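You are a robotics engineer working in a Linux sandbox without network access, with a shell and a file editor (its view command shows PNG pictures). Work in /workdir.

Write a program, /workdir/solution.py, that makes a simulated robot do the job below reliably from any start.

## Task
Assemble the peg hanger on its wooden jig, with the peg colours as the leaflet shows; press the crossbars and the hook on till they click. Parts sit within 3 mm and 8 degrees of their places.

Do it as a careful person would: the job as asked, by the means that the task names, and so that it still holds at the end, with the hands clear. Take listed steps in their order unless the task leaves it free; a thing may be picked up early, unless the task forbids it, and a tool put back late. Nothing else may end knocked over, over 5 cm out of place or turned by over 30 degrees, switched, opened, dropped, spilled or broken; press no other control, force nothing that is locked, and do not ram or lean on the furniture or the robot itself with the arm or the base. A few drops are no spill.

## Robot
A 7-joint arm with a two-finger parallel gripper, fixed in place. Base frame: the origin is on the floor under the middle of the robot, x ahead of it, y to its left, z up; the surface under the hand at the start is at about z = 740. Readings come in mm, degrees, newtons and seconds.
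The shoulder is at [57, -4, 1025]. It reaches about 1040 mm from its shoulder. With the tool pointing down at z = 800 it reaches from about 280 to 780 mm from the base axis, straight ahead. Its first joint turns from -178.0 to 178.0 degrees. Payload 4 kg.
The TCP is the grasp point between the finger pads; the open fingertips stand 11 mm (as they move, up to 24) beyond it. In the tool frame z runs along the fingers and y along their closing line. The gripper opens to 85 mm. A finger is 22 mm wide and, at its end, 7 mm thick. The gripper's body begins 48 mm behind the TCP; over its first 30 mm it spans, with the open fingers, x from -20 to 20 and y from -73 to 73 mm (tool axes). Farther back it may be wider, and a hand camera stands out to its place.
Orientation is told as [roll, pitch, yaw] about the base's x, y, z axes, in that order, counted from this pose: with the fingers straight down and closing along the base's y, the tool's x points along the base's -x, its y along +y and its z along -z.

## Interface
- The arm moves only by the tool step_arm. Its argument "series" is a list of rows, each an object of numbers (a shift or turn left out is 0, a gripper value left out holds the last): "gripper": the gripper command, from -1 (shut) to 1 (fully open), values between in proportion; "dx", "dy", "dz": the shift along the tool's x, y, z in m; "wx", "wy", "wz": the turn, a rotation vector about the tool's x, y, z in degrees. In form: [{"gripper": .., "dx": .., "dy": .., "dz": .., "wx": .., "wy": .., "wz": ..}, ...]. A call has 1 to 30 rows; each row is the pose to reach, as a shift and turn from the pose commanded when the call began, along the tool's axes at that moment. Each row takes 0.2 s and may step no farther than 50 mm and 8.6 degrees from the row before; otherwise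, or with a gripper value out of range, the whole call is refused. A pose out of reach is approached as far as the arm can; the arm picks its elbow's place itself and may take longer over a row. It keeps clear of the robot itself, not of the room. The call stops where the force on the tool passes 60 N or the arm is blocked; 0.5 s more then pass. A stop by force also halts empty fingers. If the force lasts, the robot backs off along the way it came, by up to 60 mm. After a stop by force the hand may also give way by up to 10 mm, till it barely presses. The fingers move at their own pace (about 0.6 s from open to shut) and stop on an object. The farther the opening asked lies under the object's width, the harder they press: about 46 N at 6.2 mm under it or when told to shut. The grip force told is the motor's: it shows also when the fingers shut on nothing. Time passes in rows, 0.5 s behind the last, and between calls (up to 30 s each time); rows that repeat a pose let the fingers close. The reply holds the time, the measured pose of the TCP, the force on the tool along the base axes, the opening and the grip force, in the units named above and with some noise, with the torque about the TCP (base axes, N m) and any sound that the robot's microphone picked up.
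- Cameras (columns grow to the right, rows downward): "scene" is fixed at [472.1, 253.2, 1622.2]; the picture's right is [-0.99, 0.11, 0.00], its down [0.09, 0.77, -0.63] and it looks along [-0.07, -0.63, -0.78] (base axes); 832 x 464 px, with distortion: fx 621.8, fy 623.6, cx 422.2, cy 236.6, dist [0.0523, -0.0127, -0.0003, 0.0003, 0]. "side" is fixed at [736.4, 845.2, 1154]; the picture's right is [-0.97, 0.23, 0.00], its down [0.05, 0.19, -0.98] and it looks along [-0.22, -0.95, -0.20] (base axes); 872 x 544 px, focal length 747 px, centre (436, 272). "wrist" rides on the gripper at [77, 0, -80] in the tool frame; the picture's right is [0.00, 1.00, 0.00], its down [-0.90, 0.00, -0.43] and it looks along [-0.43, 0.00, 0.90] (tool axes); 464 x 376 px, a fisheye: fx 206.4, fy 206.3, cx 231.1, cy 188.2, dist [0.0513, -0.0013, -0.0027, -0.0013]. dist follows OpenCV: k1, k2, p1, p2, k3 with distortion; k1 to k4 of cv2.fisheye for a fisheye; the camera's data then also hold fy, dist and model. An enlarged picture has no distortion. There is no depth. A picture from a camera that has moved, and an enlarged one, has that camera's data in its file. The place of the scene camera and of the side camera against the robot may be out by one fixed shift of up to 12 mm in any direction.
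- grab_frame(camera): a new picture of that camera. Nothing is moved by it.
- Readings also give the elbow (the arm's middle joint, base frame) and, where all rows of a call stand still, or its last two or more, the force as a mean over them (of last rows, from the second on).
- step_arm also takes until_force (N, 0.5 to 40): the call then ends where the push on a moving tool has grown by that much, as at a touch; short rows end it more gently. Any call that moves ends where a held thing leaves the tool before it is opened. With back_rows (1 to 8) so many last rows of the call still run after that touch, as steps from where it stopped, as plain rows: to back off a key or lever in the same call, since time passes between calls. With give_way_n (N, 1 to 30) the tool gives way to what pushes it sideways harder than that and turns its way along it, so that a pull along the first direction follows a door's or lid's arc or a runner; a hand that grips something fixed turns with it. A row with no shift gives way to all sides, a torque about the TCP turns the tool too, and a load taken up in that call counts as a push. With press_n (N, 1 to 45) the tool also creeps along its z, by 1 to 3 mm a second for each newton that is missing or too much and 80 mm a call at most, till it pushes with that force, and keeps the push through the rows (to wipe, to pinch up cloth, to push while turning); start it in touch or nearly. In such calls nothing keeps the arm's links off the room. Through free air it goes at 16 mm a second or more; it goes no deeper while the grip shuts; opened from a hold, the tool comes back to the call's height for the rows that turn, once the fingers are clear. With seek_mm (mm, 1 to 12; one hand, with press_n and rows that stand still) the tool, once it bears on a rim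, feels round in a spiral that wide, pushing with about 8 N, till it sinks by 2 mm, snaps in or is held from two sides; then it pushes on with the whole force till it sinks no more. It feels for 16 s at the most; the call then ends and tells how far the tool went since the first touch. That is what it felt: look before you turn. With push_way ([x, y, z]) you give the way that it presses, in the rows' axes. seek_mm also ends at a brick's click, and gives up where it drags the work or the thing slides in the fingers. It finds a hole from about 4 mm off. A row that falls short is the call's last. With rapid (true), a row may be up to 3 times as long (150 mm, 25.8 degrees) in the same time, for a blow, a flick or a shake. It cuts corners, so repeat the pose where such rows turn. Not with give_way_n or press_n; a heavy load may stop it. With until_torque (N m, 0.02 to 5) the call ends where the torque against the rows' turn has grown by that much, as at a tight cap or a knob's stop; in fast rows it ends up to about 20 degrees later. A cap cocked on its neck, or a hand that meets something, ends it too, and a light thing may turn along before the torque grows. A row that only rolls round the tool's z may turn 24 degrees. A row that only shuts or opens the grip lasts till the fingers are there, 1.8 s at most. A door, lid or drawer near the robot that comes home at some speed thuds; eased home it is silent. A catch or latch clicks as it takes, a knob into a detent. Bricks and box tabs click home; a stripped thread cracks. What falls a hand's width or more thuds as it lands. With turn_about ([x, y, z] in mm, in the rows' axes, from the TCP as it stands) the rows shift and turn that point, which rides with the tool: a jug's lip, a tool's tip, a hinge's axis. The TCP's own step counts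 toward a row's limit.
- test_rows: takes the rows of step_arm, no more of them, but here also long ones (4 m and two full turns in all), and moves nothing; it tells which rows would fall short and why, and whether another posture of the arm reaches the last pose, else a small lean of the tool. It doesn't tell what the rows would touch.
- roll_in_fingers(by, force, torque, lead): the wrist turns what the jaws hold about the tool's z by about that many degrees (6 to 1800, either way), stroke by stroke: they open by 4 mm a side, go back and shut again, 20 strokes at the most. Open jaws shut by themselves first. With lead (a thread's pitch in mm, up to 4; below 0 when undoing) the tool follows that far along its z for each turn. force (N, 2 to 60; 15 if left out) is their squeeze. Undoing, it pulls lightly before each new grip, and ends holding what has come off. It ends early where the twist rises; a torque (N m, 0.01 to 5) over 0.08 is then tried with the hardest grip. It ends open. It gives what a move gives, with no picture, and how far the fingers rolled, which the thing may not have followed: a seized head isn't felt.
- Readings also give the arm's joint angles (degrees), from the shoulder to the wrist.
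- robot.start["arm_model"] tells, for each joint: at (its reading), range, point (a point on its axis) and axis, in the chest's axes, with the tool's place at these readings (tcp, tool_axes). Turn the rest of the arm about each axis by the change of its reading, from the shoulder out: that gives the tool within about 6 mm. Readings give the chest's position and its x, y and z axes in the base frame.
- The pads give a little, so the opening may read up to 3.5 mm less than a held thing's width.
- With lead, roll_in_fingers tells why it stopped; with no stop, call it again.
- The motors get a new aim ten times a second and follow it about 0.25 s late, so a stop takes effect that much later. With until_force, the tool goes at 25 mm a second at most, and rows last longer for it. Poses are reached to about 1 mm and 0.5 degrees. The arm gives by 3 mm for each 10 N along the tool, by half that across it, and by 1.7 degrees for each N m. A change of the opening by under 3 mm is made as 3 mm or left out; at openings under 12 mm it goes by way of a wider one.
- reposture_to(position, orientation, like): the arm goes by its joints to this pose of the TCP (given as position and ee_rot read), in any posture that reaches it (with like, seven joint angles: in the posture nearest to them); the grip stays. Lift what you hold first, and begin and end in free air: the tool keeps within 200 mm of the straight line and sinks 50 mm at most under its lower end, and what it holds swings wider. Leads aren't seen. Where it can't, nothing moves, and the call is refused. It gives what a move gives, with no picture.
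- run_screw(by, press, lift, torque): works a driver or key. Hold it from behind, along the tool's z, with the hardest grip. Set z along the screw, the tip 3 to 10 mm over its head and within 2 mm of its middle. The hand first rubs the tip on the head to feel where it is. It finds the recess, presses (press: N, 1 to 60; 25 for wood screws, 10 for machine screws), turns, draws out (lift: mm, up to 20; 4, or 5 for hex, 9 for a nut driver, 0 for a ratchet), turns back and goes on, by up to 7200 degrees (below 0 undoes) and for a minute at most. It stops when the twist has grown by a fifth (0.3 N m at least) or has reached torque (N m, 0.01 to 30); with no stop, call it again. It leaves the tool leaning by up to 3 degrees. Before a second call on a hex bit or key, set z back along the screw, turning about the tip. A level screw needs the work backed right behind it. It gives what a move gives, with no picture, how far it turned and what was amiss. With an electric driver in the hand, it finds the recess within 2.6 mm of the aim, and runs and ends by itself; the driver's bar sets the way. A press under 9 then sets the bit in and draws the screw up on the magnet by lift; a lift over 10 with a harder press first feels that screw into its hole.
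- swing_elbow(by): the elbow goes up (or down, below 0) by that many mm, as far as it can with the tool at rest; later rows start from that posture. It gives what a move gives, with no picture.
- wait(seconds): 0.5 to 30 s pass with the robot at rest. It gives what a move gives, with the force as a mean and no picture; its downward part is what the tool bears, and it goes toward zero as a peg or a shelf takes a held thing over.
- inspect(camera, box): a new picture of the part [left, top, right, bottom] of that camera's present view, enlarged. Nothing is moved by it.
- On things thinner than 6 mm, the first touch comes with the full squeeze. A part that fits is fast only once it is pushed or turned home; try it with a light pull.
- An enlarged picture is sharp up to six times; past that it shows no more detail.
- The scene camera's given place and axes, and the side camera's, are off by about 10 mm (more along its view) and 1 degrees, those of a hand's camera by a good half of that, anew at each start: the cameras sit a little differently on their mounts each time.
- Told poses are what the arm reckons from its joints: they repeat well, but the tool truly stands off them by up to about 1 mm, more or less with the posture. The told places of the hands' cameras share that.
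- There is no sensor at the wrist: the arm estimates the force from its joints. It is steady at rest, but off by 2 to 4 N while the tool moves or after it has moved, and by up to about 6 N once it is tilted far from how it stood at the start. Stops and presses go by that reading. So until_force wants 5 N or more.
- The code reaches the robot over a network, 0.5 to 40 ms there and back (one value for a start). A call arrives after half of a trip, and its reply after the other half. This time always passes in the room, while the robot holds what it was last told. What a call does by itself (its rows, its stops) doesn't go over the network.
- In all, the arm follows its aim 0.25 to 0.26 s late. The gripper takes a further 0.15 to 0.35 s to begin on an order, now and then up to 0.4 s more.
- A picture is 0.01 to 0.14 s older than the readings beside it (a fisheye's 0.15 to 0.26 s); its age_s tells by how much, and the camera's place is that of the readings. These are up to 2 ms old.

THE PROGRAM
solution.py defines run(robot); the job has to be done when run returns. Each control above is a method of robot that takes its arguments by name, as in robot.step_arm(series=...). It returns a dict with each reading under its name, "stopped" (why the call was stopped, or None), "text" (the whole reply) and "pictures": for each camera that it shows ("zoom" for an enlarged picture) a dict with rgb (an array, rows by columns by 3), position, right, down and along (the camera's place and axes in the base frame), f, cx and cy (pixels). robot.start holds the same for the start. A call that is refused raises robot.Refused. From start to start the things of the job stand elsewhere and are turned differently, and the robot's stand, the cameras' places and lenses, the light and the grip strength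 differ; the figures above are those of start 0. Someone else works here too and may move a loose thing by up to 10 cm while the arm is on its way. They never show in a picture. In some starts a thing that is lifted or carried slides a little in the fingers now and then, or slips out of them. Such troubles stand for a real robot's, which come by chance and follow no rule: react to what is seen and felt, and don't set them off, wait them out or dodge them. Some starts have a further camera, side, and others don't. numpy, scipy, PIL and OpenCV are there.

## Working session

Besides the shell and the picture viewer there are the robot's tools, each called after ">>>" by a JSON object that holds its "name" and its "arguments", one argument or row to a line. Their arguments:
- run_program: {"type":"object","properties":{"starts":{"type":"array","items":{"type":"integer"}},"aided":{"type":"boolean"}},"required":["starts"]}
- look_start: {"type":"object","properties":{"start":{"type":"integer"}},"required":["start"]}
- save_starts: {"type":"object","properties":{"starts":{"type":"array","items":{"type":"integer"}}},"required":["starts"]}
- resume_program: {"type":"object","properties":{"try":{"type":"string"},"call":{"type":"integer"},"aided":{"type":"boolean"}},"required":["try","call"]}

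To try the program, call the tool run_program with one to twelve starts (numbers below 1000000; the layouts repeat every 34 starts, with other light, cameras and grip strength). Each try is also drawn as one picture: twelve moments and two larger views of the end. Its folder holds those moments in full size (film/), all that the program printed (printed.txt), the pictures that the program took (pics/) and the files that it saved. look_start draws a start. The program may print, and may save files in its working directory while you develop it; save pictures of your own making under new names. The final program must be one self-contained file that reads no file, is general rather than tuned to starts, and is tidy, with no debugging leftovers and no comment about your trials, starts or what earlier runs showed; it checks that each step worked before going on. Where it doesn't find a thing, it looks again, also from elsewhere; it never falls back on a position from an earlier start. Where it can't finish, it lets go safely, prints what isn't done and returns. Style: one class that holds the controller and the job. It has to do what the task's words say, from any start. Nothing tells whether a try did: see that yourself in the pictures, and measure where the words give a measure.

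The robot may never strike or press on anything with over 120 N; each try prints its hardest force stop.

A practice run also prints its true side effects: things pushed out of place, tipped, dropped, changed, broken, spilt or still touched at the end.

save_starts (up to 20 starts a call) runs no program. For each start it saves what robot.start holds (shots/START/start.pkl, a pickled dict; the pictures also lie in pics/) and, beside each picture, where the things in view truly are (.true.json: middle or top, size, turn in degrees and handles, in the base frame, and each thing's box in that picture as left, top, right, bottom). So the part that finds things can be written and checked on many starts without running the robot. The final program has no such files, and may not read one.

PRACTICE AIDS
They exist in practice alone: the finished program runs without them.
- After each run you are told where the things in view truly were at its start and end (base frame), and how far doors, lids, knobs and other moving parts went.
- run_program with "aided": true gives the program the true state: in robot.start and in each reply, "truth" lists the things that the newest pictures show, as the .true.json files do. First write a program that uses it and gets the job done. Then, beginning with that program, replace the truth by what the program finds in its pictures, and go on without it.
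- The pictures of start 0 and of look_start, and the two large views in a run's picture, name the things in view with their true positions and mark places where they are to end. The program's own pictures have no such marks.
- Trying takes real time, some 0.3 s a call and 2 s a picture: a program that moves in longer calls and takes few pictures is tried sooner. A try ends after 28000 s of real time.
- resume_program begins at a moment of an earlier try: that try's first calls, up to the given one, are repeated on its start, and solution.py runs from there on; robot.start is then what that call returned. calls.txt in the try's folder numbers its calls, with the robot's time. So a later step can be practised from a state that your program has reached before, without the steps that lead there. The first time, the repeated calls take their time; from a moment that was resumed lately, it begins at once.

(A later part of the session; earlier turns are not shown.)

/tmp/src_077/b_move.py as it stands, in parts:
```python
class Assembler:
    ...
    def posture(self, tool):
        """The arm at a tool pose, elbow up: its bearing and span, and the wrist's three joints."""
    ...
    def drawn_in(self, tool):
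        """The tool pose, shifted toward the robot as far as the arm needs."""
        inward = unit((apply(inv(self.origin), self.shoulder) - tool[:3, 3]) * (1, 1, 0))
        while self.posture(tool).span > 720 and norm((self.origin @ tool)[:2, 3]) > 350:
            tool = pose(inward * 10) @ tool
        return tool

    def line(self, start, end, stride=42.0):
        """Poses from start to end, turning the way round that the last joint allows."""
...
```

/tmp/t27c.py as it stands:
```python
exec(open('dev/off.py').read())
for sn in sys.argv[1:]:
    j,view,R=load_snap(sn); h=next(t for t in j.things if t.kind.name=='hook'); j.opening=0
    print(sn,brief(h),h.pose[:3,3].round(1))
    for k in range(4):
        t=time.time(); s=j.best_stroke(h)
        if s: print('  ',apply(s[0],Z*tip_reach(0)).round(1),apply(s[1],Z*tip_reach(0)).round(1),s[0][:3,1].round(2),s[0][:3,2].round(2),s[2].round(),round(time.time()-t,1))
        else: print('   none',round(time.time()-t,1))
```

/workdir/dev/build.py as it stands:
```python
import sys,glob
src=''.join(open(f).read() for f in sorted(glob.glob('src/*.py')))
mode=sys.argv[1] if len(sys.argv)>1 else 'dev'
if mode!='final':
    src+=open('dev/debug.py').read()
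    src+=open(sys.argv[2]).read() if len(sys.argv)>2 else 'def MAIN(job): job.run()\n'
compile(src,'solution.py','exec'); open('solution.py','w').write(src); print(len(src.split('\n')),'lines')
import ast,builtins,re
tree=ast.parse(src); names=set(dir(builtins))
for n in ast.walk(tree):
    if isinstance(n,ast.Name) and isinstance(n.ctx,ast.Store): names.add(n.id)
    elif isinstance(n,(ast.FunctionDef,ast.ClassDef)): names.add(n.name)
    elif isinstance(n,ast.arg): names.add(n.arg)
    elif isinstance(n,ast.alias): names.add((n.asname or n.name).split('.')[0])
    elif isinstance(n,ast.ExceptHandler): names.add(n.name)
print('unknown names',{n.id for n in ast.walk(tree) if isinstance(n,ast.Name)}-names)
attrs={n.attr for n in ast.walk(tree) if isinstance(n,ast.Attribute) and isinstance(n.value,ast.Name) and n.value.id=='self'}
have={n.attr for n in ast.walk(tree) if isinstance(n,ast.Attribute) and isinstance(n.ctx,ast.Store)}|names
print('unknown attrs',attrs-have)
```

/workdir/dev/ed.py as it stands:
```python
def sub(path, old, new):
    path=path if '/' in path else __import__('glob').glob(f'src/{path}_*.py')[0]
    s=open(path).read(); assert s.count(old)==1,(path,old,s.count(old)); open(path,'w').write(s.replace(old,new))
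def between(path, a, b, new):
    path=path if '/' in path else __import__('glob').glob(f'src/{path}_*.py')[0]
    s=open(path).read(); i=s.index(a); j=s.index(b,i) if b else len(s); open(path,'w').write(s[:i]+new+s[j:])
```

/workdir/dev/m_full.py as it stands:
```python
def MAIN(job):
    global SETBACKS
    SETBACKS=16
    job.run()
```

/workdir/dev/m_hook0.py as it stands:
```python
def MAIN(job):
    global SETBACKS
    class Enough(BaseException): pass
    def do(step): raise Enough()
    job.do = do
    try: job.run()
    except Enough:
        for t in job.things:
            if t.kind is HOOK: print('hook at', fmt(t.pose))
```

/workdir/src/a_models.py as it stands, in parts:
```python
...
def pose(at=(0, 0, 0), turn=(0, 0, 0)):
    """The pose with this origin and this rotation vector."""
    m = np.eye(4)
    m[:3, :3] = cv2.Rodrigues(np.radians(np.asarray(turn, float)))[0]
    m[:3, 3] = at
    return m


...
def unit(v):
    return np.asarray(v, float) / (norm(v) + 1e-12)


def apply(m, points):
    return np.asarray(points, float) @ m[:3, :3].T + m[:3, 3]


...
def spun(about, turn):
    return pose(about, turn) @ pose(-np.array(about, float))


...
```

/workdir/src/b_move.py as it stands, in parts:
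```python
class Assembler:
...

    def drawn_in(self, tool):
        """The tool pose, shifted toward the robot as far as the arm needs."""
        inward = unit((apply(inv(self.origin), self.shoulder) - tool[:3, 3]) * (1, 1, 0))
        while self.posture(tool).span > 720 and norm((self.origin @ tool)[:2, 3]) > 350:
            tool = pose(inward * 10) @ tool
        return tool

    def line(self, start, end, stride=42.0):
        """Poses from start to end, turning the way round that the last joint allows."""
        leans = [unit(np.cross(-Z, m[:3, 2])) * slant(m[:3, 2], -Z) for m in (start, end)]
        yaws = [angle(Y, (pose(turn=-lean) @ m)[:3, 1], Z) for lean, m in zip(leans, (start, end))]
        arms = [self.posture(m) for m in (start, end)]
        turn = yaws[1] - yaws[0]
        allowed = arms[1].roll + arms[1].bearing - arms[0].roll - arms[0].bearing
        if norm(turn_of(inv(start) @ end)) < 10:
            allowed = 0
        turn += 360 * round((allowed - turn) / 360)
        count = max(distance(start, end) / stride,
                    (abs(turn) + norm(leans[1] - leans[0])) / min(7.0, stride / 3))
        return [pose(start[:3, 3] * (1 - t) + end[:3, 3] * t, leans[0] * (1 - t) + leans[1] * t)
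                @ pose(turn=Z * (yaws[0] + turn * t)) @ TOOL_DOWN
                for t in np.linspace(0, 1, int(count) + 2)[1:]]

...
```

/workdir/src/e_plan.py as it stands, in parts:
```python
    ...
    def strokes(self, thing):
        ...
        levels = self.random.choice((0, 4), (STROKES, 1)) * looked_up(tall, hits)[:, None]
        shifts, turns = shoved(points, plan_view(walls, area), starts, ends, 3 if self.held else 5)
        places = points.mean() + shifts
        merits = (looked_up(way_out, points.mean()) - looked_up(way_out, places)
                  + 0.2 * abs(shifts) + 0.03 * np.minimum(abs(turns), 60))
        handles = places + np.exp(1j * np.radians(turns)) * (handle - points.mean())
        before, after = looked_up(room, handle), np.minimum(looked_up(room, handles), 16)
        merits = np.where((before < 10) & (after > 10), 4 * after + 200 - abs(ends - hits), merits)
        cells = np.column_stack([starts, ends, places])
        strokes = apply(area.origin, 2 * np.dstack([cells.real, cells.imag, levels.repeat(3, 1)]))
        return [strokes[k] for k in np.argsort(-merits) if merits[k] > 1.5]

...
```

```bash
cd /workdir && python - <<'E'
exec(open('dev/ed.py').read())
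between('b','    def drawn_in(self, tool):','    def line(', '''    def drawn_in(self, tool):
        """The tool pose, tilted a little and then shifted toward the robot, as the arm needs."""
        inward = unit((apply(inv(self.origin), self.shoulder) - tool[:3, 3]) * (1, 1, 0))
        tilts = [spun(tool[:3, 3], 2 * np.cross(Z, inward))] * 3
        while self.posture(tool).span > 720 and norm((self.origin @ tool)[:2, 3]) > 350:
            tool = (tilts.pop() if tilts else pose(inward * 10)) @ tool
        return tool

''')
sub('e','''        cells = np.column_stack([starts, ends, places])
''','''        cells = np.column_stack([starts, ends + 2 * ways, places])
''')
E
awk 'length>100' src/*.py; python /tmp/t27c.py runs/081_start503/snap39.pkl; python dev/build.py dev dev/m_hook0.py
```

```text
runs/081_start503/snap39.pkl hook [11 -80 6] z[-1 -0.1 -0.1] y[0.1 0 -1] R [46.9 -76.5 9.5]
   [36.2 -55.6 11.5] [44.4 -69.8 11.5] [0 1 -0.2] [0 -0.2 -1] [11 -86 11] 1.4
   [37.2 -53.6 11.5] [37.2 -69 11.5] [0 1 -0.2] [0 -0.2 -1] [11 -85 11] 1.1
   [43 -49.4 11] [31.4 -69.4 11] [0 1 0] [0 0 -1] [11 -85 11] 1.4
   [42.4 -48.3 11] [37.4 -67.3 11] [0 1 0] [0 0 -1] [10 -85 11] 1.2
2051 lines
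unknown names set()
unknown attrs set()
```

>>> {"name": "run_program", "arguments": {
  "starts": [503,401,435,469,27]
}}

```text
start 503: the program ran to its end; ended at 163 s after 64 calls; force stops 0; side effects: none; picture: runs/083_start503/film.png
truly, at the start (base frame, mm): hanger spine middle [854.0, -280.0, 754.0], turned -39.0 degrees; red peg middle [343.0, -555.0, 779.0], turned -135.0 degrees; red peg middle [343.0, -498.0, 779.0], turned -135.0 degrees; red peg middle [315.0, -640.0, 779.0], turned -135.0 degrees; red peg middle [315.0, -583.0, 779.0], turned -135.0 degrees; yellow peg middle [258.0, -583.0, 779.0], turned -135.0 degrees; yellow peg middle [400.0, -555.0, 779.0], turned -135.0 degrees; yellow peg middle [315.0, -527.0, 779.0], turned -135.0 degrees; yellow peg middle [343.0, -612.0, 779.0], turned -135.0 degrees; blue peg middle [371.0, -583.0, 779.0], turned -135.0 degrees; blue peg middle [287.0, -555.0, 779.0], turned -135.0 degrees; blue peg middle [371.0, -527.0, 779.0], turned -135.0 degrees; blue peg middle [287.0, -612.0, 779.0], turned -135.0 degrees; white crossbar middle [614.0, -268.0, 744.0], turned 52.0 degrees; white crossbar middle [660.0, -249.0, 744.0], turned -135.0 degrees; white crossbar middle [750.0, -257.0, 744.0], turned -140.0 degrees
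truly, at the end (base frame, mm): hanger spine middle [854.0, -280.0, 754.0], turned -39.0 degrees; red peg middle [343.0, -555.0, 779.0], turned -135.0 degrees; red peg middle [343.0, -498.0, 779.0], turned -135.0 degrees; red peg middle [315.0, -640.0, 779.0], turned -135.0 degrees; red peg middle [315.0, -583.0, 779.0], turned -135.0 degrees; yellow peg middle [258.0, -583.0, 779.0], turned -135.0 degrees; yellow peg middle [400.0, -555.0, 779.0], turned -135.0 degrees; yellow peg middle [315.0, -527.0, 779.0], turned -135.0 degrees; yellow peg middle [343.0, -612.0, 779.0], turned -135.0 degrees; blue peg middle [371.0, -583.0, 779.0], turned -135.0 degrees; blue peg middle [287.0, -555.0, 779.0], turned -135.0 degrees; blue peg middle [371.0, -527.0, 779.0], turned -135.0 degrees; blue peg middle [287.0, -612.0, 779.0], turned -135.0 degrees; white crossbar middle [614.0, -268.0, 744.0], turned 52.0 degrees; white crossbar middle [660.0, -249.0, 744.0], turned -135.0 degrees; white crossbar middle [750.0, -257.0, 744.0], turned -140.0 degrees
hook at [256.6 91.3 9.5][-72.9 73.1 -67]
calls 64 cpu 56 clock 163.4

start 401: the program ran to its end; ended at 165 s after 70 calls; force stops 0; side effects: none; picture: runs/083_start401/film.png
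truly, at the start (base frame, mm): hanger spine middle [854.0, -281.0, 754.0], turned -39.0 degrees; red peg middle [343.0, -555.0, 779.0], turned -135.0 degrees; red peg middle [343.0, -499.0, 779.0], turned -135.0 degrees; red peg middle [315.0, -640.0, 779.0], turned -135.0 degrees; red peg middle [315.0, -583.0, 779.0], turned -135.0 degrees; yellow peg middle [258.0, -583.0, 779.0], turned -135.0 degrees; yellow peg middle [400.0, -555.0, 779.0], turned -135.0 degrees; yellow peg middle [315.0, -527.0, 779.0], turned -135.0 degrees; yellow peg middle [343.0, -612.0, 779.0], turned -135.0 degrees; blue peg middle [371.0, -583.0, 779.0], turned -135.0 degrees; blue peg middle [286.0, -555.0, 779.0], turned -135.0 degrees; blue peg middle [371.0, -527.0, 779.0], turned -135.0 degrees; blue peg middle [286.0, -612.0, 779.0], turned -135.0 degrees; white crossbar middle [614.0, -268.0, 744.0], turned 52.0 degrees; white crossbar middle [660.0, -250.0, 744.0], turned -135.0 degrees; white crossbar middle [750.0, -257.0, 744.0], turned -140.0 degrees
truly, at the end (base frame, mm): hanger spine middle [854.0, -281.0, 754.0], turned -39.0 degrees; red peg middle [343.0, -555.0, 779.0], turned -135.0 degrees; red peg middle [343.0, -499.0, 779.0], turned -135.0 degrees; red peg middle [315.0, -640.0, 779.0], turned -135.0 degrees; red peg middle [315.0, -583.0, 779.0], turned -135.0 degrees; yellow peg middle [258.0, -583.0, 779.0], turned -135.0 degrees; yellow peg middle [400.0, -555.0, 779.0], turned -135.0 degrees; yellow peg middle [315.0, -527.0, 779.0], turned -135.0 degrees; yellow peg middle [343.0, -612.0, 779.0], turned -135.0 degrees; blue peg middle [371.0, -583.0, 779.0], turned -135.0 degrees; blue peg middle [286.0, -555.0, 779.0], turned -135.0 degrees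; blue peg middle [371.0, -527.0, 779.0], turned -135.0 degrees; blue peg middle [286.0, -612.0, 779.0], turned -135.0 degrees; white crossbar middle [614.0, -268.0, 744.0], turned 52.0 degrees; white crossbar middle [660.0, -250.0, 744.0], turned -135.0 degrees; white crossbar middle [750.0, -257.0, 744.0], turned -140.0 degrees
hook at [324.1 73.6 9.5][-85.4 -49.2 45.1]
calls 70 cpu 56 clock 165.3

start 435: the program ran to its end; ended at 170 s after 72 calls; force stops 0; side effects: none; picture: runs/083_start435/film.png
truly, at the start (base frame, mm): hanger spine middle [854.0, -280.0, 754.0], turned -39.0 degrees; red peg middle [343.0, -555.0, 779.0], turned -135.0 degrees; red peg middle [343.0, -498.0, 779.0], turned -135.0 degrees; red peg middle [315.0, -640.0, 779.0], turned -135.0 degrees; red peg middle [315.0, -583.0, 779.0], turned -135.0 degrees; yellow peg middle [258.0, -583.0, 779.0], turned -135.0 degrees; yellow peg middle [400.0, -555.0, 779.0], turned -135.0 degrees; yellow peg middle [315.0, -527.0, 779.0], turned -135.0 degrees; yellow peg middle [343.0, -612.0, 779.0], turned -135.0 degrees; blue peg middle [371.0, -583.0, 779.0], turned -135.0 degrees; blue peg middle [287.0, -555.0, 779.0], turned -135.0 degrees; blue peg middle [371.0, -527.0, 779.0], turned -135.0 degrees; blue peg middle [287.0, -612.0, 779.0], turned -135.0 degrees; white crossbar middle [614.0, -268.0, 744.0], turned 52.0 degrees; white crossbar middle [660.0, -249.0, 744.0], turned -135.0 degrees; white crossbar middle [750.0, -257.0, 744.0], turned -140.0 degrees
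truly, at the end (base frame, mm): hanger spine middle [854.0, -280.0, 754.0], turned -39.0 degrees; red peg middle [343.0, -555.0, 779.0], turned -135.0 degrees; red peg middle [343.0, -498.0, 779.0], turned -135.0 degrees; red peg middle [315.0, -640.0, 779.0], turned -135.0 degrees; red peg middle [315.0, -583.0, 779.0], turned -135.0 degrees; yellow peg middle [258.0, -583.0, 779.0], turned -135.0 degrees; yellow peg middle [400.0, -555.0, 779.0], turned -135.0 degrees; yellow peg middle [315.0, -527.0, 779.0], turned -135.0 degrees; yellow peg middle [343.0, -612.0, 779.0], turned -135.0 degrees; blue peg middle [371.0, -583.0, 779.0], turned -135.0 degrees; blue peg middle [287.0, -555.0, 779.0], turned -135.0 degrees; blue peg middle [371.0, -527.0, 779.0], turned -135.0 degrees; blue peg middle [287.0, -612.0, 779.0], turned -135.0 degrees; white crossbar middle [614.0, -268.0, 744.0], turned 52.0 degrees; white crossbar middle [660.0, -249.0, 744.0], turned -135.0 degrees; white crossbar middle [750.0, -257.0, 744.0], turned -140.0 degrees
hook at [313.6 19.6 9.5][-92.6 24.7 -22.6]
calls 72 cpu 63 clock 169.7

start 469: the program ran to its end; ended at 159 s after 63 calls; force stops 0; side effects: none; picture: runs/083_start469/film.png
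truly, at the start (base frame, mm): hanger spine middle [854.0, -280.0, 754.0], turned -39.0 degrees; red peg middle [343.0, -555.0, 779.0], turned -135.0 degrees; red peg middle [343.0, -498.0, 779.0], turned -135.0 degrees; red peg middle [315.0, -640.0, 779.0], turned -135.0 degrees; red peg middle [315.0, -583.0, 779.0], turned -135.0 degrees; yellow peg middle [258.0, -583.0, 779.0], turned -135.0 degrees; yellow peg middle [400.0, -555.0, 779.0], turned -135.0 degrees; yellow peg middle [315.0, -527.0, 779.0], turned -135.0 degrees; yellow peg middle [343.0, -612.0, 779.0], turned -135.0 degrees; blue peg middle [371.0, -583.0, 779.0], turned -135.0 degrees; blue peg middle [287.0, -555.0, 779.0], turned -135.0 degrees; blue peg middle [371.0, -527.0, 779.0], turned -135.0 degrees; blue peg middle [287.0, -612.0, 779.0], turned -135.0 degrees; white crossbar middle [614.0, -268.0, 744.0], turned 52.0 degrees; white crossbar middle [660.0, -249.0, 744.0], turned -135.0 degrees; white crossbar middle [750.0, -257.0, 744.0], turned -140.0 degrees
truly, at the end (base frame, mm): hanger spine middle [854.0, -280.0, 754.0], turned -39.0 degrees; red peg middle [343.0, -555.0, 779.0], turned -135.0 degrees; red peg middle [343.0, -498.0, 779.0], turned -135.0 degrees; red peg middle [315.0, -640.0, 779.0], turned -135.0 degrees; red peg middle [315.0, -583.0, 779.0], turned -135.0 degrees; yellow peg middle [258.0, -583.0, 779.0], turned -135.0 degrees; yellow peg middle [400.0, -555.0, 779.0], turned -135.0 degrees; yellow peg middle [315.0, -527.0, 779.0], turned -135.0 degrees; yellow peg middle [343.0, -612.0, 779.0], turned -135.0 degrees; blue peg middle [371.0, -583.0, 779.0], turned -135.0 degrees; blue peg middle [287.0, -555.0, 779.0], turned -135.0 degrees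; blue peg middle [371.0, -527.0, 779.0], turned -135.0 degrees; blue peg middle [287.0, -612.0, 779.0], turned -135.0 degrees; white crossbar middle [614.0, -268.0, 744.0], turned 52.0 degrees; white crossbar middle [660.0, -249.0, 744.0], turned -135.0 degrees; white crossbar middle [750.0, -257.0, 744.0], turned -140.0 degrees
hook at [323.3 74 9.5][-85.3 -49.4 45.3]
calls 63 cpu 55 clock 159.1

start 27: the program ran to its end; ended at 161 s after 63 calls; force stops 0; side effects: none; picture: runs/083_start27/film.png
truly, at the start (base frame, mm): hanger spine middle [854.0, -280.0, 754.0], turned -39.0 degrees; red peg middle [343.0, -555.0, 779.0], turned -135.0 degrees; red peg middle [343.0, -498.0, 779.0], turned -135.0 degrees; red peg middle [315.0, -640.0, 779.0], turned -135.0 degrees; red peg middle [315.0, -583.0, 779.0], turned -135.0 degrees; yellow peg middle [258.0, -583.0, 779.0], turned -135.0 degrees; yellow peg middle [400.0, -555.0, 779.0], turned -135.0 degrees; yellow peg middle [315.0, -527.0, 779.0], turned -135.0 degrees; yellow peg middle [343.0, -612.0, 779.0], turned -135.0 degrees; blue peg middle [371.0, -583.0, 779.0], turned -135.0 degrees; blue peg middle [287.0, -555.0, 779.0], turned -135.0 degrees; blue peg middle [371.0, -527.0, 779.0], turned -135.0 degrees; blue peg middle [287.0, -612.0, 779.0], turned -135.0 degrees; white crossbar middle [614.0, -268.0, 744.0], turned 52.0 degrees; white crossbar middle [660.0, -249.0, 744.0], turned -135.0 degrees; white crossbar middle [750.0, -257.0, 744.0], turned -140.0 degrees
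truly, at the end (base frame, mm): hanger spine middle [854.0, -280.0, 754.0], turned -39.0 degrees; red peg middle [343.0, -555.0, 779.0], turned -135.0 degrees; red peg middle [343.0, -498.0, 779.0], turned -135.0 degrees; red peg middle [315.0, -640.0, 779.0], turned -135.0 degrees; red peg middle [315.0, -583.0, 779.0], turned -135.0 degrees; yellow peg middle [258.0, -583.0, 779.0], turned -135.0 degrees; yellow peg middle [400.0, -555.0, 779.0], turned -135.0 degrees; yellow peg middle [315.0, -527.0, 779.0], turned -135.0 degrees; yellow peg middle [343.0, -612.0, 779.0], turned -135.0 degrees; blue peg middle [371.0, -583.0, 779.0], turned -135.0 degrees; blue peg middle [287.0, -555.0, 779.0], turned -135.0 degrees; blue peg middle [371.0, -527.0, 779.0], turned -135.0 degrees; blue peg middle [287.0, -612.0, 779.0], turned -135.0 degrees; white crossbar middle [614.0, -268.0, 744.0], turned 52.0 degrees; white crossbar middle [660.0, -249.0, 744.0], turned -135.0 degrees; white crossbar middle [750.0, -257.0, 744.0], turned -140.0 degrees
hook at [323.6 73.9 9.5][-85.4 -49.1 45]
calls 63 cpu 56 clock 160.9
```

```bash
cd /workdir && python dev/build.py dev dev/m_full.py; df -h /workdir | tail -1; du -sh runs
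```

```text
2046 lines
unknown names set()
unknown attrs set()
/dev/vda        252G   23G   59G  29% /
22G	runs
```

>>> {"name": "run_program", "arguments": {
  "starts": [504,409,448,503,485,486,488,491,492,495,508,463]
}}

```text
start 504: the program ran to its end; ended at 867 s after 460 calls; force stops 0; side effects: none; picture: runs/084_start504/film.png
truly, at the start (base frame, mm): hanger spine middle [776.0, -345.0, 754.0], turned -40.0 degrees; red peg middle [272.0, -626.0, 779.0], turned -135.0 degrees; red peg middle [272.0, -569.0, 779.0], turned -135.0 degrees; red peg middle [244.0, -711.0, 779.0], turned -135.0 degrees; red peg middle [244.0, -654.0, 779.0], turned -135.0 degrees; yellow peg middle [188.0, -654.0, 779.0], turned -135.0 degrees; yellow peg middle [329.0, -626.0, 779.0], turned -135.0 degrees; yellow peg middle [244.0, -597.0, 779.0], turned -135.0 degrees; yellow peg middle [273.0, -682.0, 779.0], turned -135.0 degrees; blue peg middle [301.0, -654.0, 779.0], turned -135.0 degrees; blue peg middle [216.0, -626.0, 779.0], turned -135.0 degrees; blue peg middle [301.0, -597.0, 779.0], turned -135.0 degrees; blue peg middle [216.0, -682.0, 779.0], turned -135.0 degrees; white crossbar middle [589.0, -382.0, 744.0], turned -149.0 degrees; white crossbar middle [385.0, -422.0, 744.0], turned 128.0 degrees; white crossbar middle [618.0, -276.0, 744.0], turned -133.0 degrees
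truly, at the end (base frame, mm): hanger spine middle [467.0, -503.0, 824.0], turned -135.0 degrees; red peg middle [543.0, -473.0, 805.0], turned -135.0 degrees; red peg middle [568.0, -498.0, 805.0], turned -135.0 degrees; red peg middle [472.0, -402.0, 805.0], turned -135.0 degrees; red peg middle [497.0, -426.0, 805.0], turned -136.0 degrees; yellow peg middle [444.0, -479.0, 805.0], turned -135.0 degrees; yellow peg middle [515.0, -551.0, 805.0], turned -135.0 degrees; yellow peg middle [490.0, -526.0, 805.0], turned -135.0 degrees; yellow peg middle [419.0, -455.0, 805.0], turned -138.0 degrees; blue peg middle [391.0, -532.0, 805.0], turned -134.0 degrees; blue peg middle [437.0, -579.0, 805.0], turned 45.0 degrees; blue peg middle [462.0, -604.0, 805.0], turned -135.0 degrees; blue peg middle [366.0, -508.0, 805.0], turned -135.0 degrees; white crossbar middle [414.0, -556.0, 824.0], turned -135.0 degrees; white crossbar middle [520.0, -450.0, 824.0], turned 45.0 degrees; white crossbar middle [467.0, -503.0, 824.0], turned -135.0 degrees
the spine is not where it should be
The hanger is assembled.
calls 460 cpu 126 clock 866.7

start 409: the program ran to its end; ended at 700 s after 390 calls; force stops 0; side effects: none; picture: runs/084_start409/film.png
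truly, at the start (base frame, mm): hanger spine middle [742.0, -298.0, 754.0], turned 121.0 degrees; red peg middle [237.0, -590.0, 779.0], turned -135.0 degrees; red peg middle [237.0, -534.0, 779.0], turned -135.0 degrees; red peg middle [209.0, -675.0, 779.0], turned -135.0 degrees; red peg middle [209.0, -619.0, 779.0], turned -135.0 degrees; yellow peg middle [152.0, -619.0, 779.0], turned -135.0 degrees; yellow peg middle [294.0, -590.0, 779.0], turned -135.0 degrees; yellow peg middle [209.0, -562.0, 779.0], turned -135.0 degrees; yellow peg middle [237.0, -647.0, 779.0], turned -135.0 degrees; blue peg middle [265.0, -619.0, 779.0], turned -135.0 degrees; blue peg middle [181.0, -590.0, 779.0], turned -135.0 degrees; blue peg middle [265.0, -562.0, 779.0], turned -135.0 degrees; blue peg middle [181.0, -647.0, 779.0], turned -135.0 degrees; white crossbar middle [520.0, -355.0, 744.0], turned -132.0 degrees; white crossbar middle [559.0, -289.0, 744.0], turned -118.0 degrees; white crossbar middle [586.0, -235.0, 744.0], turned -136.0 degrees
truly, at the end (base frame, mm): hanger spine middle [431.0, -467.0, 824.0], turned 45.0 degrees; red peg middle [508.0, -437.0, 805.0], turned -135.0 degrees; red peg middle [533.0, -462.0, 805.0], turned -135.0 degrees; red peg middle [437.0, -366.0, 805.0], turned -135.0 degrees; red peg middle [461.0, -391.0, 805.0], turned -135.0 degrees; yellow peg middle [383.0, -419.0, 805.0], turned -135.0 degrees; yellow peg middle [480.0, -515.0, 805.0], turned -135.0 degrees; yellow peg middle [455.0, -490.0, 805.0], turned -135.0 degrees; yellow peg middle [408.0, -444.0, 805.0], turned -135.0 degrees; blue peg middle [402.0, -544.0, 805.0], turned -135.0 degrees; blue peg middle [355.0, -497.0, 805.0], turned -135.0 degrees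; blue peg middle [427.0, -568.0, 805.0], turned -135.0 degrees; blue peg middle [330.0, -472.0, 805.0], turned -135.0 degrees; white crossbar middle [485.0, -414.0, 824.0], turned -135.0 degrees; white crossbar middle [431.0, -467.0, 824.0], turned -135.0 degrees; white crossbar middle [378.0, -520.0, 824.0], turned -135.0 degrees
The hanger is assembled.
calls 390 cpu 110 clock 700.0

start 448: the program ran to its end; ended at 906 s after 476 calls; force stops 0; side effects: none; picture: runs/084_start448/film.png
truly, at the start (base frame, mm): hanger spine middle [747.0, -115.0, 754.0], turned 119.0 degrees; red peg middle [272.0, -484.0, 779.0], turned -135.0 degrees; red peg middle [272.0, -428.0, 779.0], turned -135.0 degrees; red peg middle [244.0, -569.0, 779.0], turned -135.0 degrees; red peg middle [244.0, -513.0, 779.0], turned -135.0 degrees; yellow peg middle [188.0, -513.0, 779.0], turned -135.0 degrees; yellow peg middle [329.0, -484.0, 779.0], turned -135.0 degrees; yellow peg middle [244.0, -456.0, 779.0], turned -135.0 degrees; yellow peg middle [272.0, -541.0, 779.0], turned -135.0 degrees; blue peg middle [301.0, -513.0, 779.0], turned -135.0 degrees; blue peg middle [216.0, -484.0, 779.0], turned -135.0 degrees; blue peg middle [301.0, -456.0, 779.0], turned -135.0 degrees; blue peg middle [216.0, -541.0, 779.0], turned -135.0 degrees; white crossbar middle [371.0, -300.0, 744.0], turned -30.0 degrees; white crossbar middle [578.0, -217.0, 744.0], turned 85.0 degrees; white crossbar middle [661.0, -166.0, 744.0], turned -135.0 degrees
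truly, at the end (base frame, mm): hanger spine middle [467.0, -361.0, 824.0], turned 45.0 degrees; red peg middle [543.0, -331.0, 805.0], turned -136.0 degrees; red peg middle [568.0, -356.0, 805.0], turned -135.0 degrees; red peg middle [472.0, -260.0, 805.0], turned -135.0 degrees; red peg middle [497.0, -285.0, 805.0], turned -135.0 degrees; yellow peg middle [419.0, -313.0, 805.0], turned -135.0 degrees; yellow peg middle [514.0, -410.0, 805.0], turned -136.0 degrees; yellow peg middle [489.0, -385.0, 805.0], turned -135.0 degrees; yellow peg middle [444.0, -337.0, 805.0], turned -135.0 degrees; blue peg middle [438.0, -438.0, 805.0], turned -134.0 degrees; blue peg middle [391.0, -391.0, 805.0], turned -135.0 degrees; blue peg middle [462.0, -463.0, 805.0], turned -135.0 degrees; blue peg middle [366.0, -366.0, 805.0], turned -135.0 degrees; white crossbar middle [467.0, -361.0, 824.0], turned 45.0 degrees; white crossbar middle [520.0, -308.0, 824.0], turned 45.0 degrees; white crossbar middle [414.0, -414.0, 824.0], turned -135.0 degrees
the arm was stopped on its way (stopped in row 6: the held thing left the tool; the commanded pose is now the measured one)
the arm was stopped on its way (stopped in row 4: the held thing left the tool; the commanded pose is now the measured one)
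The hanger is assembled.
calls 476 cpu 162 clock 906.4

start 503: the program ran to its end; ended at 809 s after 425 calls; force stops 0; side effects: none; picture: runs/084_start503/film.png
truly, at the start (base frame, mm): hanger spine middle [854.0, -280.0, 754.0], turned -39.0 degrees; red peg middle [343.0, -555.0, 779.0], turned -135.0 degrees; red peg middle [343.0, -498.0, 779.0], turned -135.0 degrees; red peg middle [315.0, -640.0, 779.0], turned -135.0 degrees; red peg middle [315.0, -583.0, 779.0], turned -135.0 degrees; yellow peg middle [258.0, -583.0, 779.0], turned -135.0 degrees; yellow peg middle [400.0, -555.0, 779.0], turned -135.0 degrees; yellow peg middle [315.0, -527.0, 779.0], turned -135.0 degrees; yellow peg middle [343.0, -612.0, 779.0], turned -135.0 degrees; blue peg middle [371.0, -583.0, 779.0], turned -135.0 degrees; blue peg middle [287.0, -555.0, 779.0], turned -135.0 degrees; blue peg middle [371.0, -527.0, 779.0], turned -135.0 degrees; blue peg middle [287.0, -612.0, 779.0], turned -135.0 degrees; white crossbar middle [614.0, -268.0, 744.0], turned 52.0 degrees; white crossbar middle [660.0, -249.0, 744.0], turned -135.0 degrees; white crossbar middle [750.0, -257.0, 744.0], turned -140.0 degrees
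truly, at the end (base frame, mm): hanger spine middle [538.0, -432.0, 824.0], turned -135.0 degrees; red peg middle [614.0, -402.0, 805.0], turned -135.0 degrees; red peg middle [639.0, -427.0, 805.0], turned -135.0 degrees; red peg middle [543.0, -331.0, 805.0], turned -135.0 degrees; red peg middle [568.0, -356.0, 805.0], turned -135.0 degrees; yellow peg middle [490.0, -384.0, 805.0], turned -134.0 degrees; yellow peg middle [585.0, -480.0, 805.0], turned -136.0 degrees; yellow peg middle [561.0, -455.0, 805.0], turned -135.0 degrees; yellow peg middle [514.0, -408.0, 805.0], turned -135.0 degrees; blue peg middle [508.0, -508.0, 805.0], turned -138.0 degrees; blue peg middle [461.0, -462.0, 805.0], turned -136.0 degrees; blue peg middle [533.0, -533.0, 805.0], turned -135.0 degrees; blue peg middle [436.0, -437.0, 805.0], turned -135.0 degrees; white crossbar middle [591.0, -379.0, 824.0], turned 45.0 degrees; white crossbar middle [538.0, -432.0, 824.0], turned -135.0 degrees; white crossbar middle [485.0, -485.0, 824.0], turned -135.0 degrees
The hanger is assembled.
calls 425 cpu 119 clock 809.2

start 485: the program ran to its end; ended at 714 s after 400 calls; force stops 0; side effects: none; picture: runs/084_start485/film.png
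truly, at the start (base frame, mm): hanger spine middle [641.0, -249.0, 754.0], turned 117.0 degrees; red peg middle [237.0, -590.0, 779.0], turned -135.0 degrees; red peg middle [237.0, -534.0, 779.0], turned -135.0 degrees; red peg middle [209.0, -675.0, 779.0], turned -135.0 degrees; red peg middle [209.0, -619.0, 779.0], turned -135.0 degrees; yellow peg middle [152.0, -619.0, 779.0], turned -135.0 degrees; yellow peg middle [293.0, -590.0, 779.0], turned -135.0 degrees; yellow peg middle [209.0, -562.0, 779.0], turned -135.0 degrees; yellow peg middle [237.0, -647.0, 779.0], turned -135.0 degrees; blue peg middle [265.0, -619.0, 779.0], turned -135.0 degrees; blue peg middle [180.0, -590.0, 779.0], turned -135.0 degrees; blue peg middle [265.0, -562.0, 779.0], turned -135.0 degrees; blue peg middle [180.0, -647.0, 779.0], turned -135.0 degrees; white crossbar middle [345.0, -389.0, 744.0], turned 153.0 degrees; white crossbar middle [586.0, -316.0, 744.0], turned -127.0 degrees; white crossbar middle [468.0, -305.0, 744.0], turned 63.0 degrees
truly, at the end (base frame, mm): hanger spine middle [431.0, -467.0, 824.0], turned 45.0 degrees; red peg middle [508.0, -438.0, 805.0], turned -135.0 degrees; red peg middle [532.0, -463.0, 805.0], turned -135.0 degrees; red peg middle [437.0, -366.0, 805.0], turned -133.0 degrees; red peg middle [462.0, -391.0, 805.0], turned -136.0 degrees; yellow peg middle [383.0, -419.0, 805.0], turned -134.0 degrees; yellow peg middle [479.0, -516.0, 805.0], turned -135.0 degrees; yellow peg middle [455.0, -491.0, 805.0], turned -135.0 degrees; yellow peg middle [408.0, -444.0, 805.0], turned -136.0 degrees; blue peg middle [402.0, -544.0, 805.0], turned -135.0 degrees; blue peg middle [355.0, -497.0, 805.0], turned -135.0 degrees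; blue peg middle [427.0, -568.0, 805.0], turned -137.0 degrees; blue peg middle [330.0, -473.0, 805.0], turned -135.0 degrees; white crossbar middle [484.0, -414.0, 824.0], turned -135.0 degrees; white crossbar middle [378.0, -520.0, 824.0], turned -135.0 degrees; white crossbar middle [431.0, -467.0, 824.0], turned 45.0 degrees
The hanger is assembled.
calls 400 cpu 67 clock 713.9

start 486: the program ran to its end; ended at 879 s after 481 calls; force stops 0; side effects: none; picture: runs/084_start486/film.png
truly, at the start (base frame, mm): hanger spine middle [770.0, -324.0, 754.0], turned 96.0 degrees; red peg middle [237.0, -590.0, 779.0], turned -135.0 degrees; red peg middle [237.0, -534.0, 779.0], turned -135.0 degrees; red peg middle [209.0, -675.0, 779.0], turned -135.0 degrees; red peg middle [209.0, -619.0, 779.0], turned -135.0 degrees; yellow peg middle [152.0, -619.0, 779.0], turned -135.0 degrees; yellow peg middle [294.0, -590.0, 779.0], turned -135.0 degrees; yellow peg middle [209.0, -562.0, 779.0], turned -135.0 degrees; yellow peg middle [237.0, -647.0, 779.0], turned -135.0 degrees; blue peg middle [265.0, -619.0, 779.0], turned -135.0 degrees; blue peg middle [181.0, -590.0, 779.0], turned -135.0 degrees; blue peg middle [265.0, -562.0, 779.0], turned -135.0 degrees; blue peg middle [181.0, -647.0, 779.0], turned -135.0 degrees; white crossbar middle [559.0, -357.0, 744.0], turned -124.0 degrees; white crossbar middle [607.0, -311.0, 744.0], turned -135.0 degrees; white crossbar middle [483.0, -250.0, 744.0], turned 142.0 degrees
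truly, at the end (base frame, mm): hanger spine middle [431.0, -467.0, 824.0], turned 45.0 degrees; red peg middle [508.0, -438.0, 805.0], turned -135.0 degrees; red peg middle [532.0, -462.0, 805.0], turned -135.0 degrees; red peg middle [436.0, -366.0, 805.0], turned -134.0 degrees; red peg middle [462.0, -391.0, 805.0], turned -135.0 degrees; yellow peg middle [383.0, -419.0, 805.0], turned -135.0 degrees; yellow peg middle [479.0, -516.0, 805.0], turned -135.0 degrees; yellow peg middle [455.0, -490.0, 805.0], turned -135.0 degrees; yellow peg middle [408.0, -444.0, 805.0], turned -135.0 degrees; blue peg middle [402.0, -544.0, 805.0], turned -135.0 degrees; blue peg middle [355.0, -497.0, 805.0], turned -136.0 degrees; blue peg middle [427.0, -568.0, 805.0], turned -135.0 degrees; blue peg middle [330.0, -472.0, 805.0], turned -135.0 degrees; white crossbar middle [431.0, -467.0, 824.0], turned -135.0 degrees; white crossbar middle [378.0, -520.0, 824.0], turned -135.0 degrees; white crossbar middle [485.0, -414.0, 824.0], turned 45.0 degrees
the hook is not where it should be
the hook cannot be made out in the fingers
The hanger is assembled.
calls 481 cpu 120 clock 878.6

start 488: the program ran to its end; ended at 727 s after 394 calls; force stops 0; side effects: none; picture: runs/084_start488/film.png
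truly, at the start (base frame, mm): hanger spine middle [735.0, -242.0, 754.0], turned -64.0 degrees; red peg middle [272.0, -626.0, 779.0], turned -135.0 degrees; red peg middle [272.0, -569.0, 779.0], turned -135.0 degrees; red peg middle [244.0, -711.0, 779.0], turned -135.0 degrees; red peg middle [244.0, -654.0, 779.0], turned -135.0 degrees; yellow peg middle [188.0, -654.0, 779.0], turned -135.0 degrees; yellow peg middle [329.0, -626.0, 779.0], turned -135.0 degrees; yellow peg middle [244.0, -597.0, 779.0], turned -135.0 degrees; yellow peg middle [273.0, -682.0, 779.0], turned -135.0 degrees; blue peg middle [301.0, -654.0, 779.0], turned -135.0 degrees; blue peg middle [216.0, -626.0, 779.0], turned -135.0 degrees; blue peg middle [301.0, -597.0, 779.0], turned -135.0 degrees; blue peg middle [216.0, -682.0, 779.0], turned -135.0 degrees; white crossbar middle [591.0, -378.0, 744.0], turned -135.0 degrees; white crossbar middle [626.0, -343.0, 744.0], turned -135.0 degrees; white crossbar middle [661.0, -307.0, 744.0], turned -135.0 degrees
truly, at the end (base frame, mm): hanger spine middle [467.0, -502.0, 824.0], turned -135.0 degrees; red peg middle [497.0, -425.0, 805.0], turned -135.0 degrees; red peg middle [568.0, -497.0, 805.0], turned -135.0 degrees; red peg middle [472.0, -401.0, 805.0], turned -135.0 degrees; red peg middle [543.0, -473.0, 805.0], turned -134.0 degrees; yellow peg middle [444.0, -479.0, 805.0], turned -134.0 degrees; yellow peg middle [515.0, -550.0, 805.0], turned -135.0 degrees; yellow peg middle [491.0, -525.0, 805.0], turned -138.0 degrees; yellow peg middle [419.0, -454.0, 805.0], turned -136.0 degrees; blue peg middle [390.0, -532.0, 805.0], turned -135.0 degrees; blue peg middle [438.0, -579.0, 805.0], turned 45.0 degrees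; blue peg middle [462.0, -603.0, 805.0], turned -135.0 degrees; blue peg middle [366.0, -508.0, 805.0], turned -135.0 degrees; white crossbar middle [414.0, -555.0, 824.0], turned -135.0 degrees; white crossbar middle [467.0, -502.0, 824.0], turned -135.0 degrees; white crossbar middle [520.0, -449.0, 824.0], turned -135.0 degrees
The hanger is assembled.
calls 394 cpu 80 clock 726.6

start 491: the program ran to its end; ended at 690 s after 386 calls; force stops 0; side effects: none; picture: runs/084_start491/film.png
truly, at the start (base frame, mm): hanger spine middle [789.0, -200.0, 754.0], turned 132.0 degrees; red peg middle [308.0, -520.0, 779.0], turned -135.0 degrees; red peg middle [308.0, -463.0, 779.0], turned -135.0 degrees; red peg middle [280.0, -604.0, 779.0], turned -135.0 degrees; red peg middle [280.0, -548.0, 779.0], turned -135.0 degrees; yellow peg middle [223.0, -548.0, 779.0], turned -135.0 degrees; yellow peg middle [364.0, -520.0, 779.0], turned -135.0 degrees; yellow peg middle [280.0, -491.0, 779.0], turned -135.0 degrees; yellow peg middle [308.0, -576.0, 779.0], turned -135.0 degrees; blue peg middle [336.0, -548.0, 779.0], turned -135.0 degrees; blue peg middle [251.0, -520.0, 779.0], turned -135.0 degrees; blue peg middle [336.0, -491.0, 779.0], turned -135.0 degrees; blue peg middle [251.0, -576.0, 779.0], turned -135.0 degrees; white crossbar middle [440.0, -287.0, 744.0], turned 160.0 degrees; white crossbar middle [582.0, -230.0, 744.0], turned -138.0 degrees; white crossbar middle [659.0, -215.0, 744.0], turned -124.0 degrees
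truly, at the end (base frame, mm): hanger spine middle [502.0, -396.0, 824.0], turned 45.0 degrees; red peg middle [579.0, -367.0, 805.0], turned -135.0 degrees; red peg middle [603.0, -391.0, 805.0], turned -135.0 degrees; red peg middle [507.0, -295.0, 805.0], turned -135.0 degrees; red peg middle [532.0, -320.0, 805.0], turned -135.0 degrees; yellow peg middle [454.0, -348.0, 805.0], turned -137.0 degrees; yellow peg middle [551.0, -445.0, 805.0], turned -135.0 degrees; yellow peg middle [526.0, -420.0, 805.0], turned -135.0 degrees; yellow peg middle [479.0, -373.0, 805.0], turned -134.0 degrees; blue peg middle [473.0, -472.0, 805.0], turned -135.0 degrees; blue peg middle [426.0, -426.0, 805.0], turned -138.0 degrees; blue peg middle [498.0, -497.0, 805.0], turned -135.0 degrees; blue peg middle [402.0, -401.0, 805.0], turned -135.0 degrees; white crossbar middle [555.0, -343.0, 824.0], turned -135.0 degrees; white crossbar middle [449.0, -449.0, 824.0], turned -135.0 degrees; white crossbar middle [502.0, -396.0, 824.0], turned -135.0 degrees
The hanger is assembled.
calls 386 cpu 84 clock 690.0

start 492: the program ran to its end; ended at 760 s after 418 calls; force stops 0; side effects: none; picture: runs/084_start492/film.png
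truly, at the start (base frame, mm): hanger spine middle [736.0, -246.0, 754.0], turned -41.0 degrees; red peg middle [308.0, -590.0, 779.0], turned -135.0 degrees; red peg middle [308.0, -534.0, 779.0], turned -135.0 degrees; red peg middle [280.0, -675.0, 779.0], turned -135.0 degrees; red peg middle [280.0, -619.0, 779.0], turned -135.0 degrees; yellow peg middle [223.0, -619.0, 779.0], turned -135.0 degrees; yellow peg middle [364.0, -590.0, 779.0], turned -135.0 degrees; yellow peg middle [280.0, -562.0, 779.0], turned -135.0 degrees; yellow peg middle [308.0, -647.0, 779.0], turned -135.0 degrees; blue peg middle [336.0, -619.0, 779.0], turned -135.0 degrees; blue peg middle [251.0, -590.0, 779.0], turned -135.0 degrees; blue peg middle [336.0, -562.0, 779.0], turned -135.0 degrees; blue peg middle [251.0, -647.0, 779.0], turned -135.0 degrees; white crossbar middle [598.0, -347.0, 744.0], turned -117.0 degrees; white crossbar middle [647.0, -297.0, 744.0], turned -138.0 degrees; white crossbar middle [682.0, -268.0, 744.0], turned -136.0 degrees
truly, at the end (base frame, mm): hanger spine middle [502.0, -467.0, 824.0], turned -135.0 degrees; red peg middle [578.0, -438.0, 805.0], turned -135.0 degrees; red peg middle [602.0, -462.0, 805.0], turned -135.0 degrees; red peg middle [507.0, -365.0, 805.0], turned -135.0 degrees; red peg middle [532.0, -391.0, 805.0], turned -135.0 degrees; yellow peg middle [478.0, -443.0, 805.0], turned -135.0 degrees; yellow peg middle [550.0, -515.0, 805.0], turned -135.0 degrees; yellow peg middle [525.0, -491.0, 805.0], turned -135.0 degrees; yellow peg middle [454.0, -419.0, 805.0], turned -133.0 degrees; blue peg middle [472.0, -543.0, 805.0], turned 46.0 degrees; blue peg middle [425.0, -496.0, 805.0], turned -136.0 degrees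; blue peg middle [497.0, -568.0, 805.0], turned -135.0 degrees; blue peg middle [400.0, -472.0, 805.0], turned -135.0 degrees; white crossbar middle [555.0, -414.0, 824.0], turned -135.0 degrees; white crossbar middle [449.0, -520.0, 824.0], turned -135.0 degrees; white crossbar middle [502.0, -467.0, 824.0], turned -135.0 degrees
the spine is not where it should be
The hanger is assembled.
calls 418 cpu 75 clock 759.7

start 495: the program ran to its end; ended at 776 s after 415 calls; force stops 0; side effects: none; picture: runs/084_start495/film.png
truly, at the start (base frame, mm): hanger spine middle [744.0, -119.0, 754.0], turned 171.0 degrees; red peg middle [308.0, -520.0, 779.0], turned -135.0 degrees; red peg middle [308.0, -463.0, 779.0], turned -135.0 degrees; red peg middle [280.0, -604.0, 779.0], turned -135.0 degrees; red peg middle [280.0, -548.0, 779.0], turned -135.0 degrees; yellow peg middle [223.0, -548.0, 779.0], turned -135.0 degrees; yellow peg middle [364.0, -520.0, 779.0], turned -135.0 degrees; yellow peg middle [280.0, -491.0, 779.0], turned -135.0 degrees; yellow peg middle [308.0, -576.0, 779.0], turned -135.0 degrees; blue peg middle [336.0, -548.0, 779.0], turned -135.0 degrees; blue peg middle [251.0, -520.0, 779.0], turned -135.0 degrees; blue peg middle [336.0, -491.0, 779.0], turned -135.0 degrees; blue peg middle [251.0, -576.0, 779.0], turned -135.0 degrees; white crossbar middle [633.0, -283.0, 744.0], turned -134.0 degrees; white crossbar middle [661.0, -237.0, 744.0], turned -135.0 degrees; white crossbar middle [545.0, -174.0, 744.0], turned -57.0 degrees
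truly, at the end (base frame, mm): hanger spine middle [503.0, -396.0, 824.0], turned 45.0 degrees; red peg middle [579.0, -366.0, 805.0], turned -135.0 degrees; red peg middle [604.0, -391.0, 805.0], turned -135.0 degrees; red peg middle [508.0, -295.0, 805.0], turned -135.0 degrees; red peg middle [532.0, -320.0, 805.0], turned -136.0 degrees; yellow peg middle [455.0, -348.0, 805.0], turned -135.0 degrees; yellow peg middle [551.0, -443.0, 805.0], turned -135.0 degrees; yellow peg middle [526.0, -419.0, 805.0], turned -134.0 degrees; yellow peg middle [479.0, -372.0, 805.0], turned -137.0 degrees; blue peg middle [474.0, -472.0, 805.0], turned -135.0 degrees; blue peg middle [427.0, -426.0, 805.0], turned -135.0 degrees; blue peg middle [498.0, -497.0, 805.0], turned -135.0 degrees; blue peg middle [402.0, -401.0, 805.0], turned -135.0 degrees; white crossbar middle [450.0, -449.0, 824.0], turned -135.0 degrees; white crossbar middle [503.0, -396.0, 824.0], turned -135.0 degrees; white crossbar middle [556.0, -343.0, 824.0], turned -135.0 degrees
The hanger is assembled.
calls 415 cpu 144 clock 776.1

start 508: the program ran to its end; ended at 857 s after 448 calls; force stops 0; side effects: none; picture: runs/084_start508/film.png
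truly, at the start (base frame, mm): hanger spine middle [683.0, -235.0, 754.0], turned -49.0 degrees; red peg middle [272.0, -626.0, 779.0], turned -135.0 degrees; red peg middle [272.0, -569.0, 779.0], turned -135.0 degrees; red peg middle [244.0, -711.0, 779.0], turned -135.0 degrees; red peg middle [244.0, -654.0, 779.0], turned -135.0 degrees; yellow peg middle [188.0, -654.0, 779.0], turned -135.0 degrees; yellow peg middle [329.0, -626.0, 779.0], turned -135.0 degrees; yellow peg middle [244.0, -597.0, 779.0], turned -135.0 degrees; yellow peg middle [273.0, -682.0, 779.0], turned -135.0 degrees; blue peg middle [301.0, -654.0, 779.0], turned -135.0 degrees; blue peg middle [216.0, -626.0, 779.0], turned -135.0 degrees; blue peg middle [301.0, -597.0, 779.0], turned -135.0 degrees; blue peg middle [216.0, -682.0, 779.0], turned -135.0 degrees; white crossbar middle [571.0, -384.0, 744.0], turned -126.0 degrees; white crossbar middle [615.0, -350.0, 744.0], turned -138.0 degrees; white crossbar middle [653.0, -272.0, 744.0], turned -139.0 degrees
truly, at the end (base frame, mm): hanger spine middle [468.0, -502.0, 824.0], turned -135.0 degrees; red peg middle [544.0, -472.0, 805.0], turned -135.0 degrees; red peg middle [569.0, -496.0, 805.0], turned -135.0 degrees; red peg middle [473.0, -401.0, 805.0], turned -135.0 degrees; red peg middle [497.0, -426.0, 805.0], turned -135.0 degrees; yellow peg middle [444.0, -479.0, 805.0], turned -134.0 degrees; yellow peg middle [516.0, -550.0, 805.0], turned -136.0 degrees; yellow peg middle [491.0, -525.0, 805.0], turned -135.0 degrees; yellow peg middle [420.0, -454.0, 805.0], turned -134.0 degrees; blue peg middle [391.0, -531.0, 805.0], turned -134.0 degrees; blue peg middle [438.0, -578.0, 805.0], turned 45.0 degrees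; blue peg middle [463.0, -603.0, 805.0], turned -135.0 degrees; blue peg middle [366.0, -507.0, 805.0], turned -138.0 degrees; white crossbar middle [521.0, -449.0, 824.0], turned -135.0 degrees; white crossbar middle [468.0, -502.0, 824.0], turned -135.0 degrees; white crossbar middle [415.0, -555.0, 824.0], turned -135.0 degrees
the arm was stopped on its way (stopped in row 23: the held thing left the tool; the commanded pose is now the measured one)
The hanger is assembled.
calls 448 cpu 115 clock 857.4

start 463: the program ran to its end; ended at 946 s after 508 calls; force stops 0; side effects: none; picture: runs/084_start463/film.png
truly, at the start (base frame, mm): hanger spine middle [824.0, -255.0, 754.0], turned -54.0 degrees; red peg middle [343.0, -555.0, 779.0], turned -135.0 degrees; red peg middle [343.0, -498.0, 779.0], turned -135.0 degrees; red peg middle [315.0, -640.0, 779.0], turned -135.0 degrees; red peg middle [315.0, -583.0, 779.0], turned -135.0 degrees; yellow peg middle [258.0, -583.0, 779.0], turned -135.0 degrees; yellow peg middle [400.0, -555.0, 779.0], turned -135.0 degrees; yellow peg middle [315.0, -527.0, 779.0], turned -135.0 degrees; yellow peg middle [343.0, -612.0, 779.0], turned -135.0 degrees; blue peg middle [371.0, -583.0, 779.0], turned -135.0 degrees; blue peg middle [287.0, -555.0, 779.0], turned -135.0 degrees; blue peg middle [371.0, -527.0, 779.0], turned -135.0 degrees; blue peg middle [287.0, -612.0, 779.0], turned -135.0 degrees; white crossbar middle [590.0, -290.0, 744.0], turned -128.0 degrees; white crossbar middle [657.0, -273.0, 744.0], turned -126.0 degrees; white crossbar middle [712.0, -231.0, 744.0], turned -137.0 degrees
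truly, at the end (base frame, mm): hanger spine middle [538.0, -431.0, 824.0], turned -135.0 degrees; red peg middle [614.0, -401.0, 805.0], turned 45.0 degrees; red peg middle [639.0, -426.0, 805.0], turned -135.0 degrees; red peg middle [543.0, -330.0, 805.0], turned -135.0 degrees; red peg middle [567.0, -354.0, 805.0], turned -135.0 degrees; yellow peg middle [489.0, -383.0, 805.0], turned -135.0 degrees; yellow peg middle [585.0, -479.0, 805.0], turned -135.0 degrees; yellow peg middle [561.0, -454.0, 805.0], turned -135.0 degrees; yellow peg middle [515.0, -408.0, 805.0], turned -135.0 degrees; blue peg middle [508.0, -507.0, 805.0], turned -135.0 degrees; blue peg middle [461.0, -461.0, 805.0], turned -135.0 degrees; blue peg middle [533.0, -532.0, 805.0], turned -135.0 degrees; blue peg middle [437.0, -436.0, 805.0], turned -134.0 degrees; white crossbar middle [591.0, -378.0, 824.0], turned -135.0 degrees; white crossbar middle [538.0, -431.0, 824.0], turned -135.0 degrees; white crossbar middle [485.0, -484.0, 824.0], turned -135.0 degrees
the spine is not where it should be
the arm was stopped on its way (stopped in row 7: the held thing left the tool; the commanded pose is now the measured one)
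The hanger is assembled.
calls 508 cpu 111 clock 945.9
```

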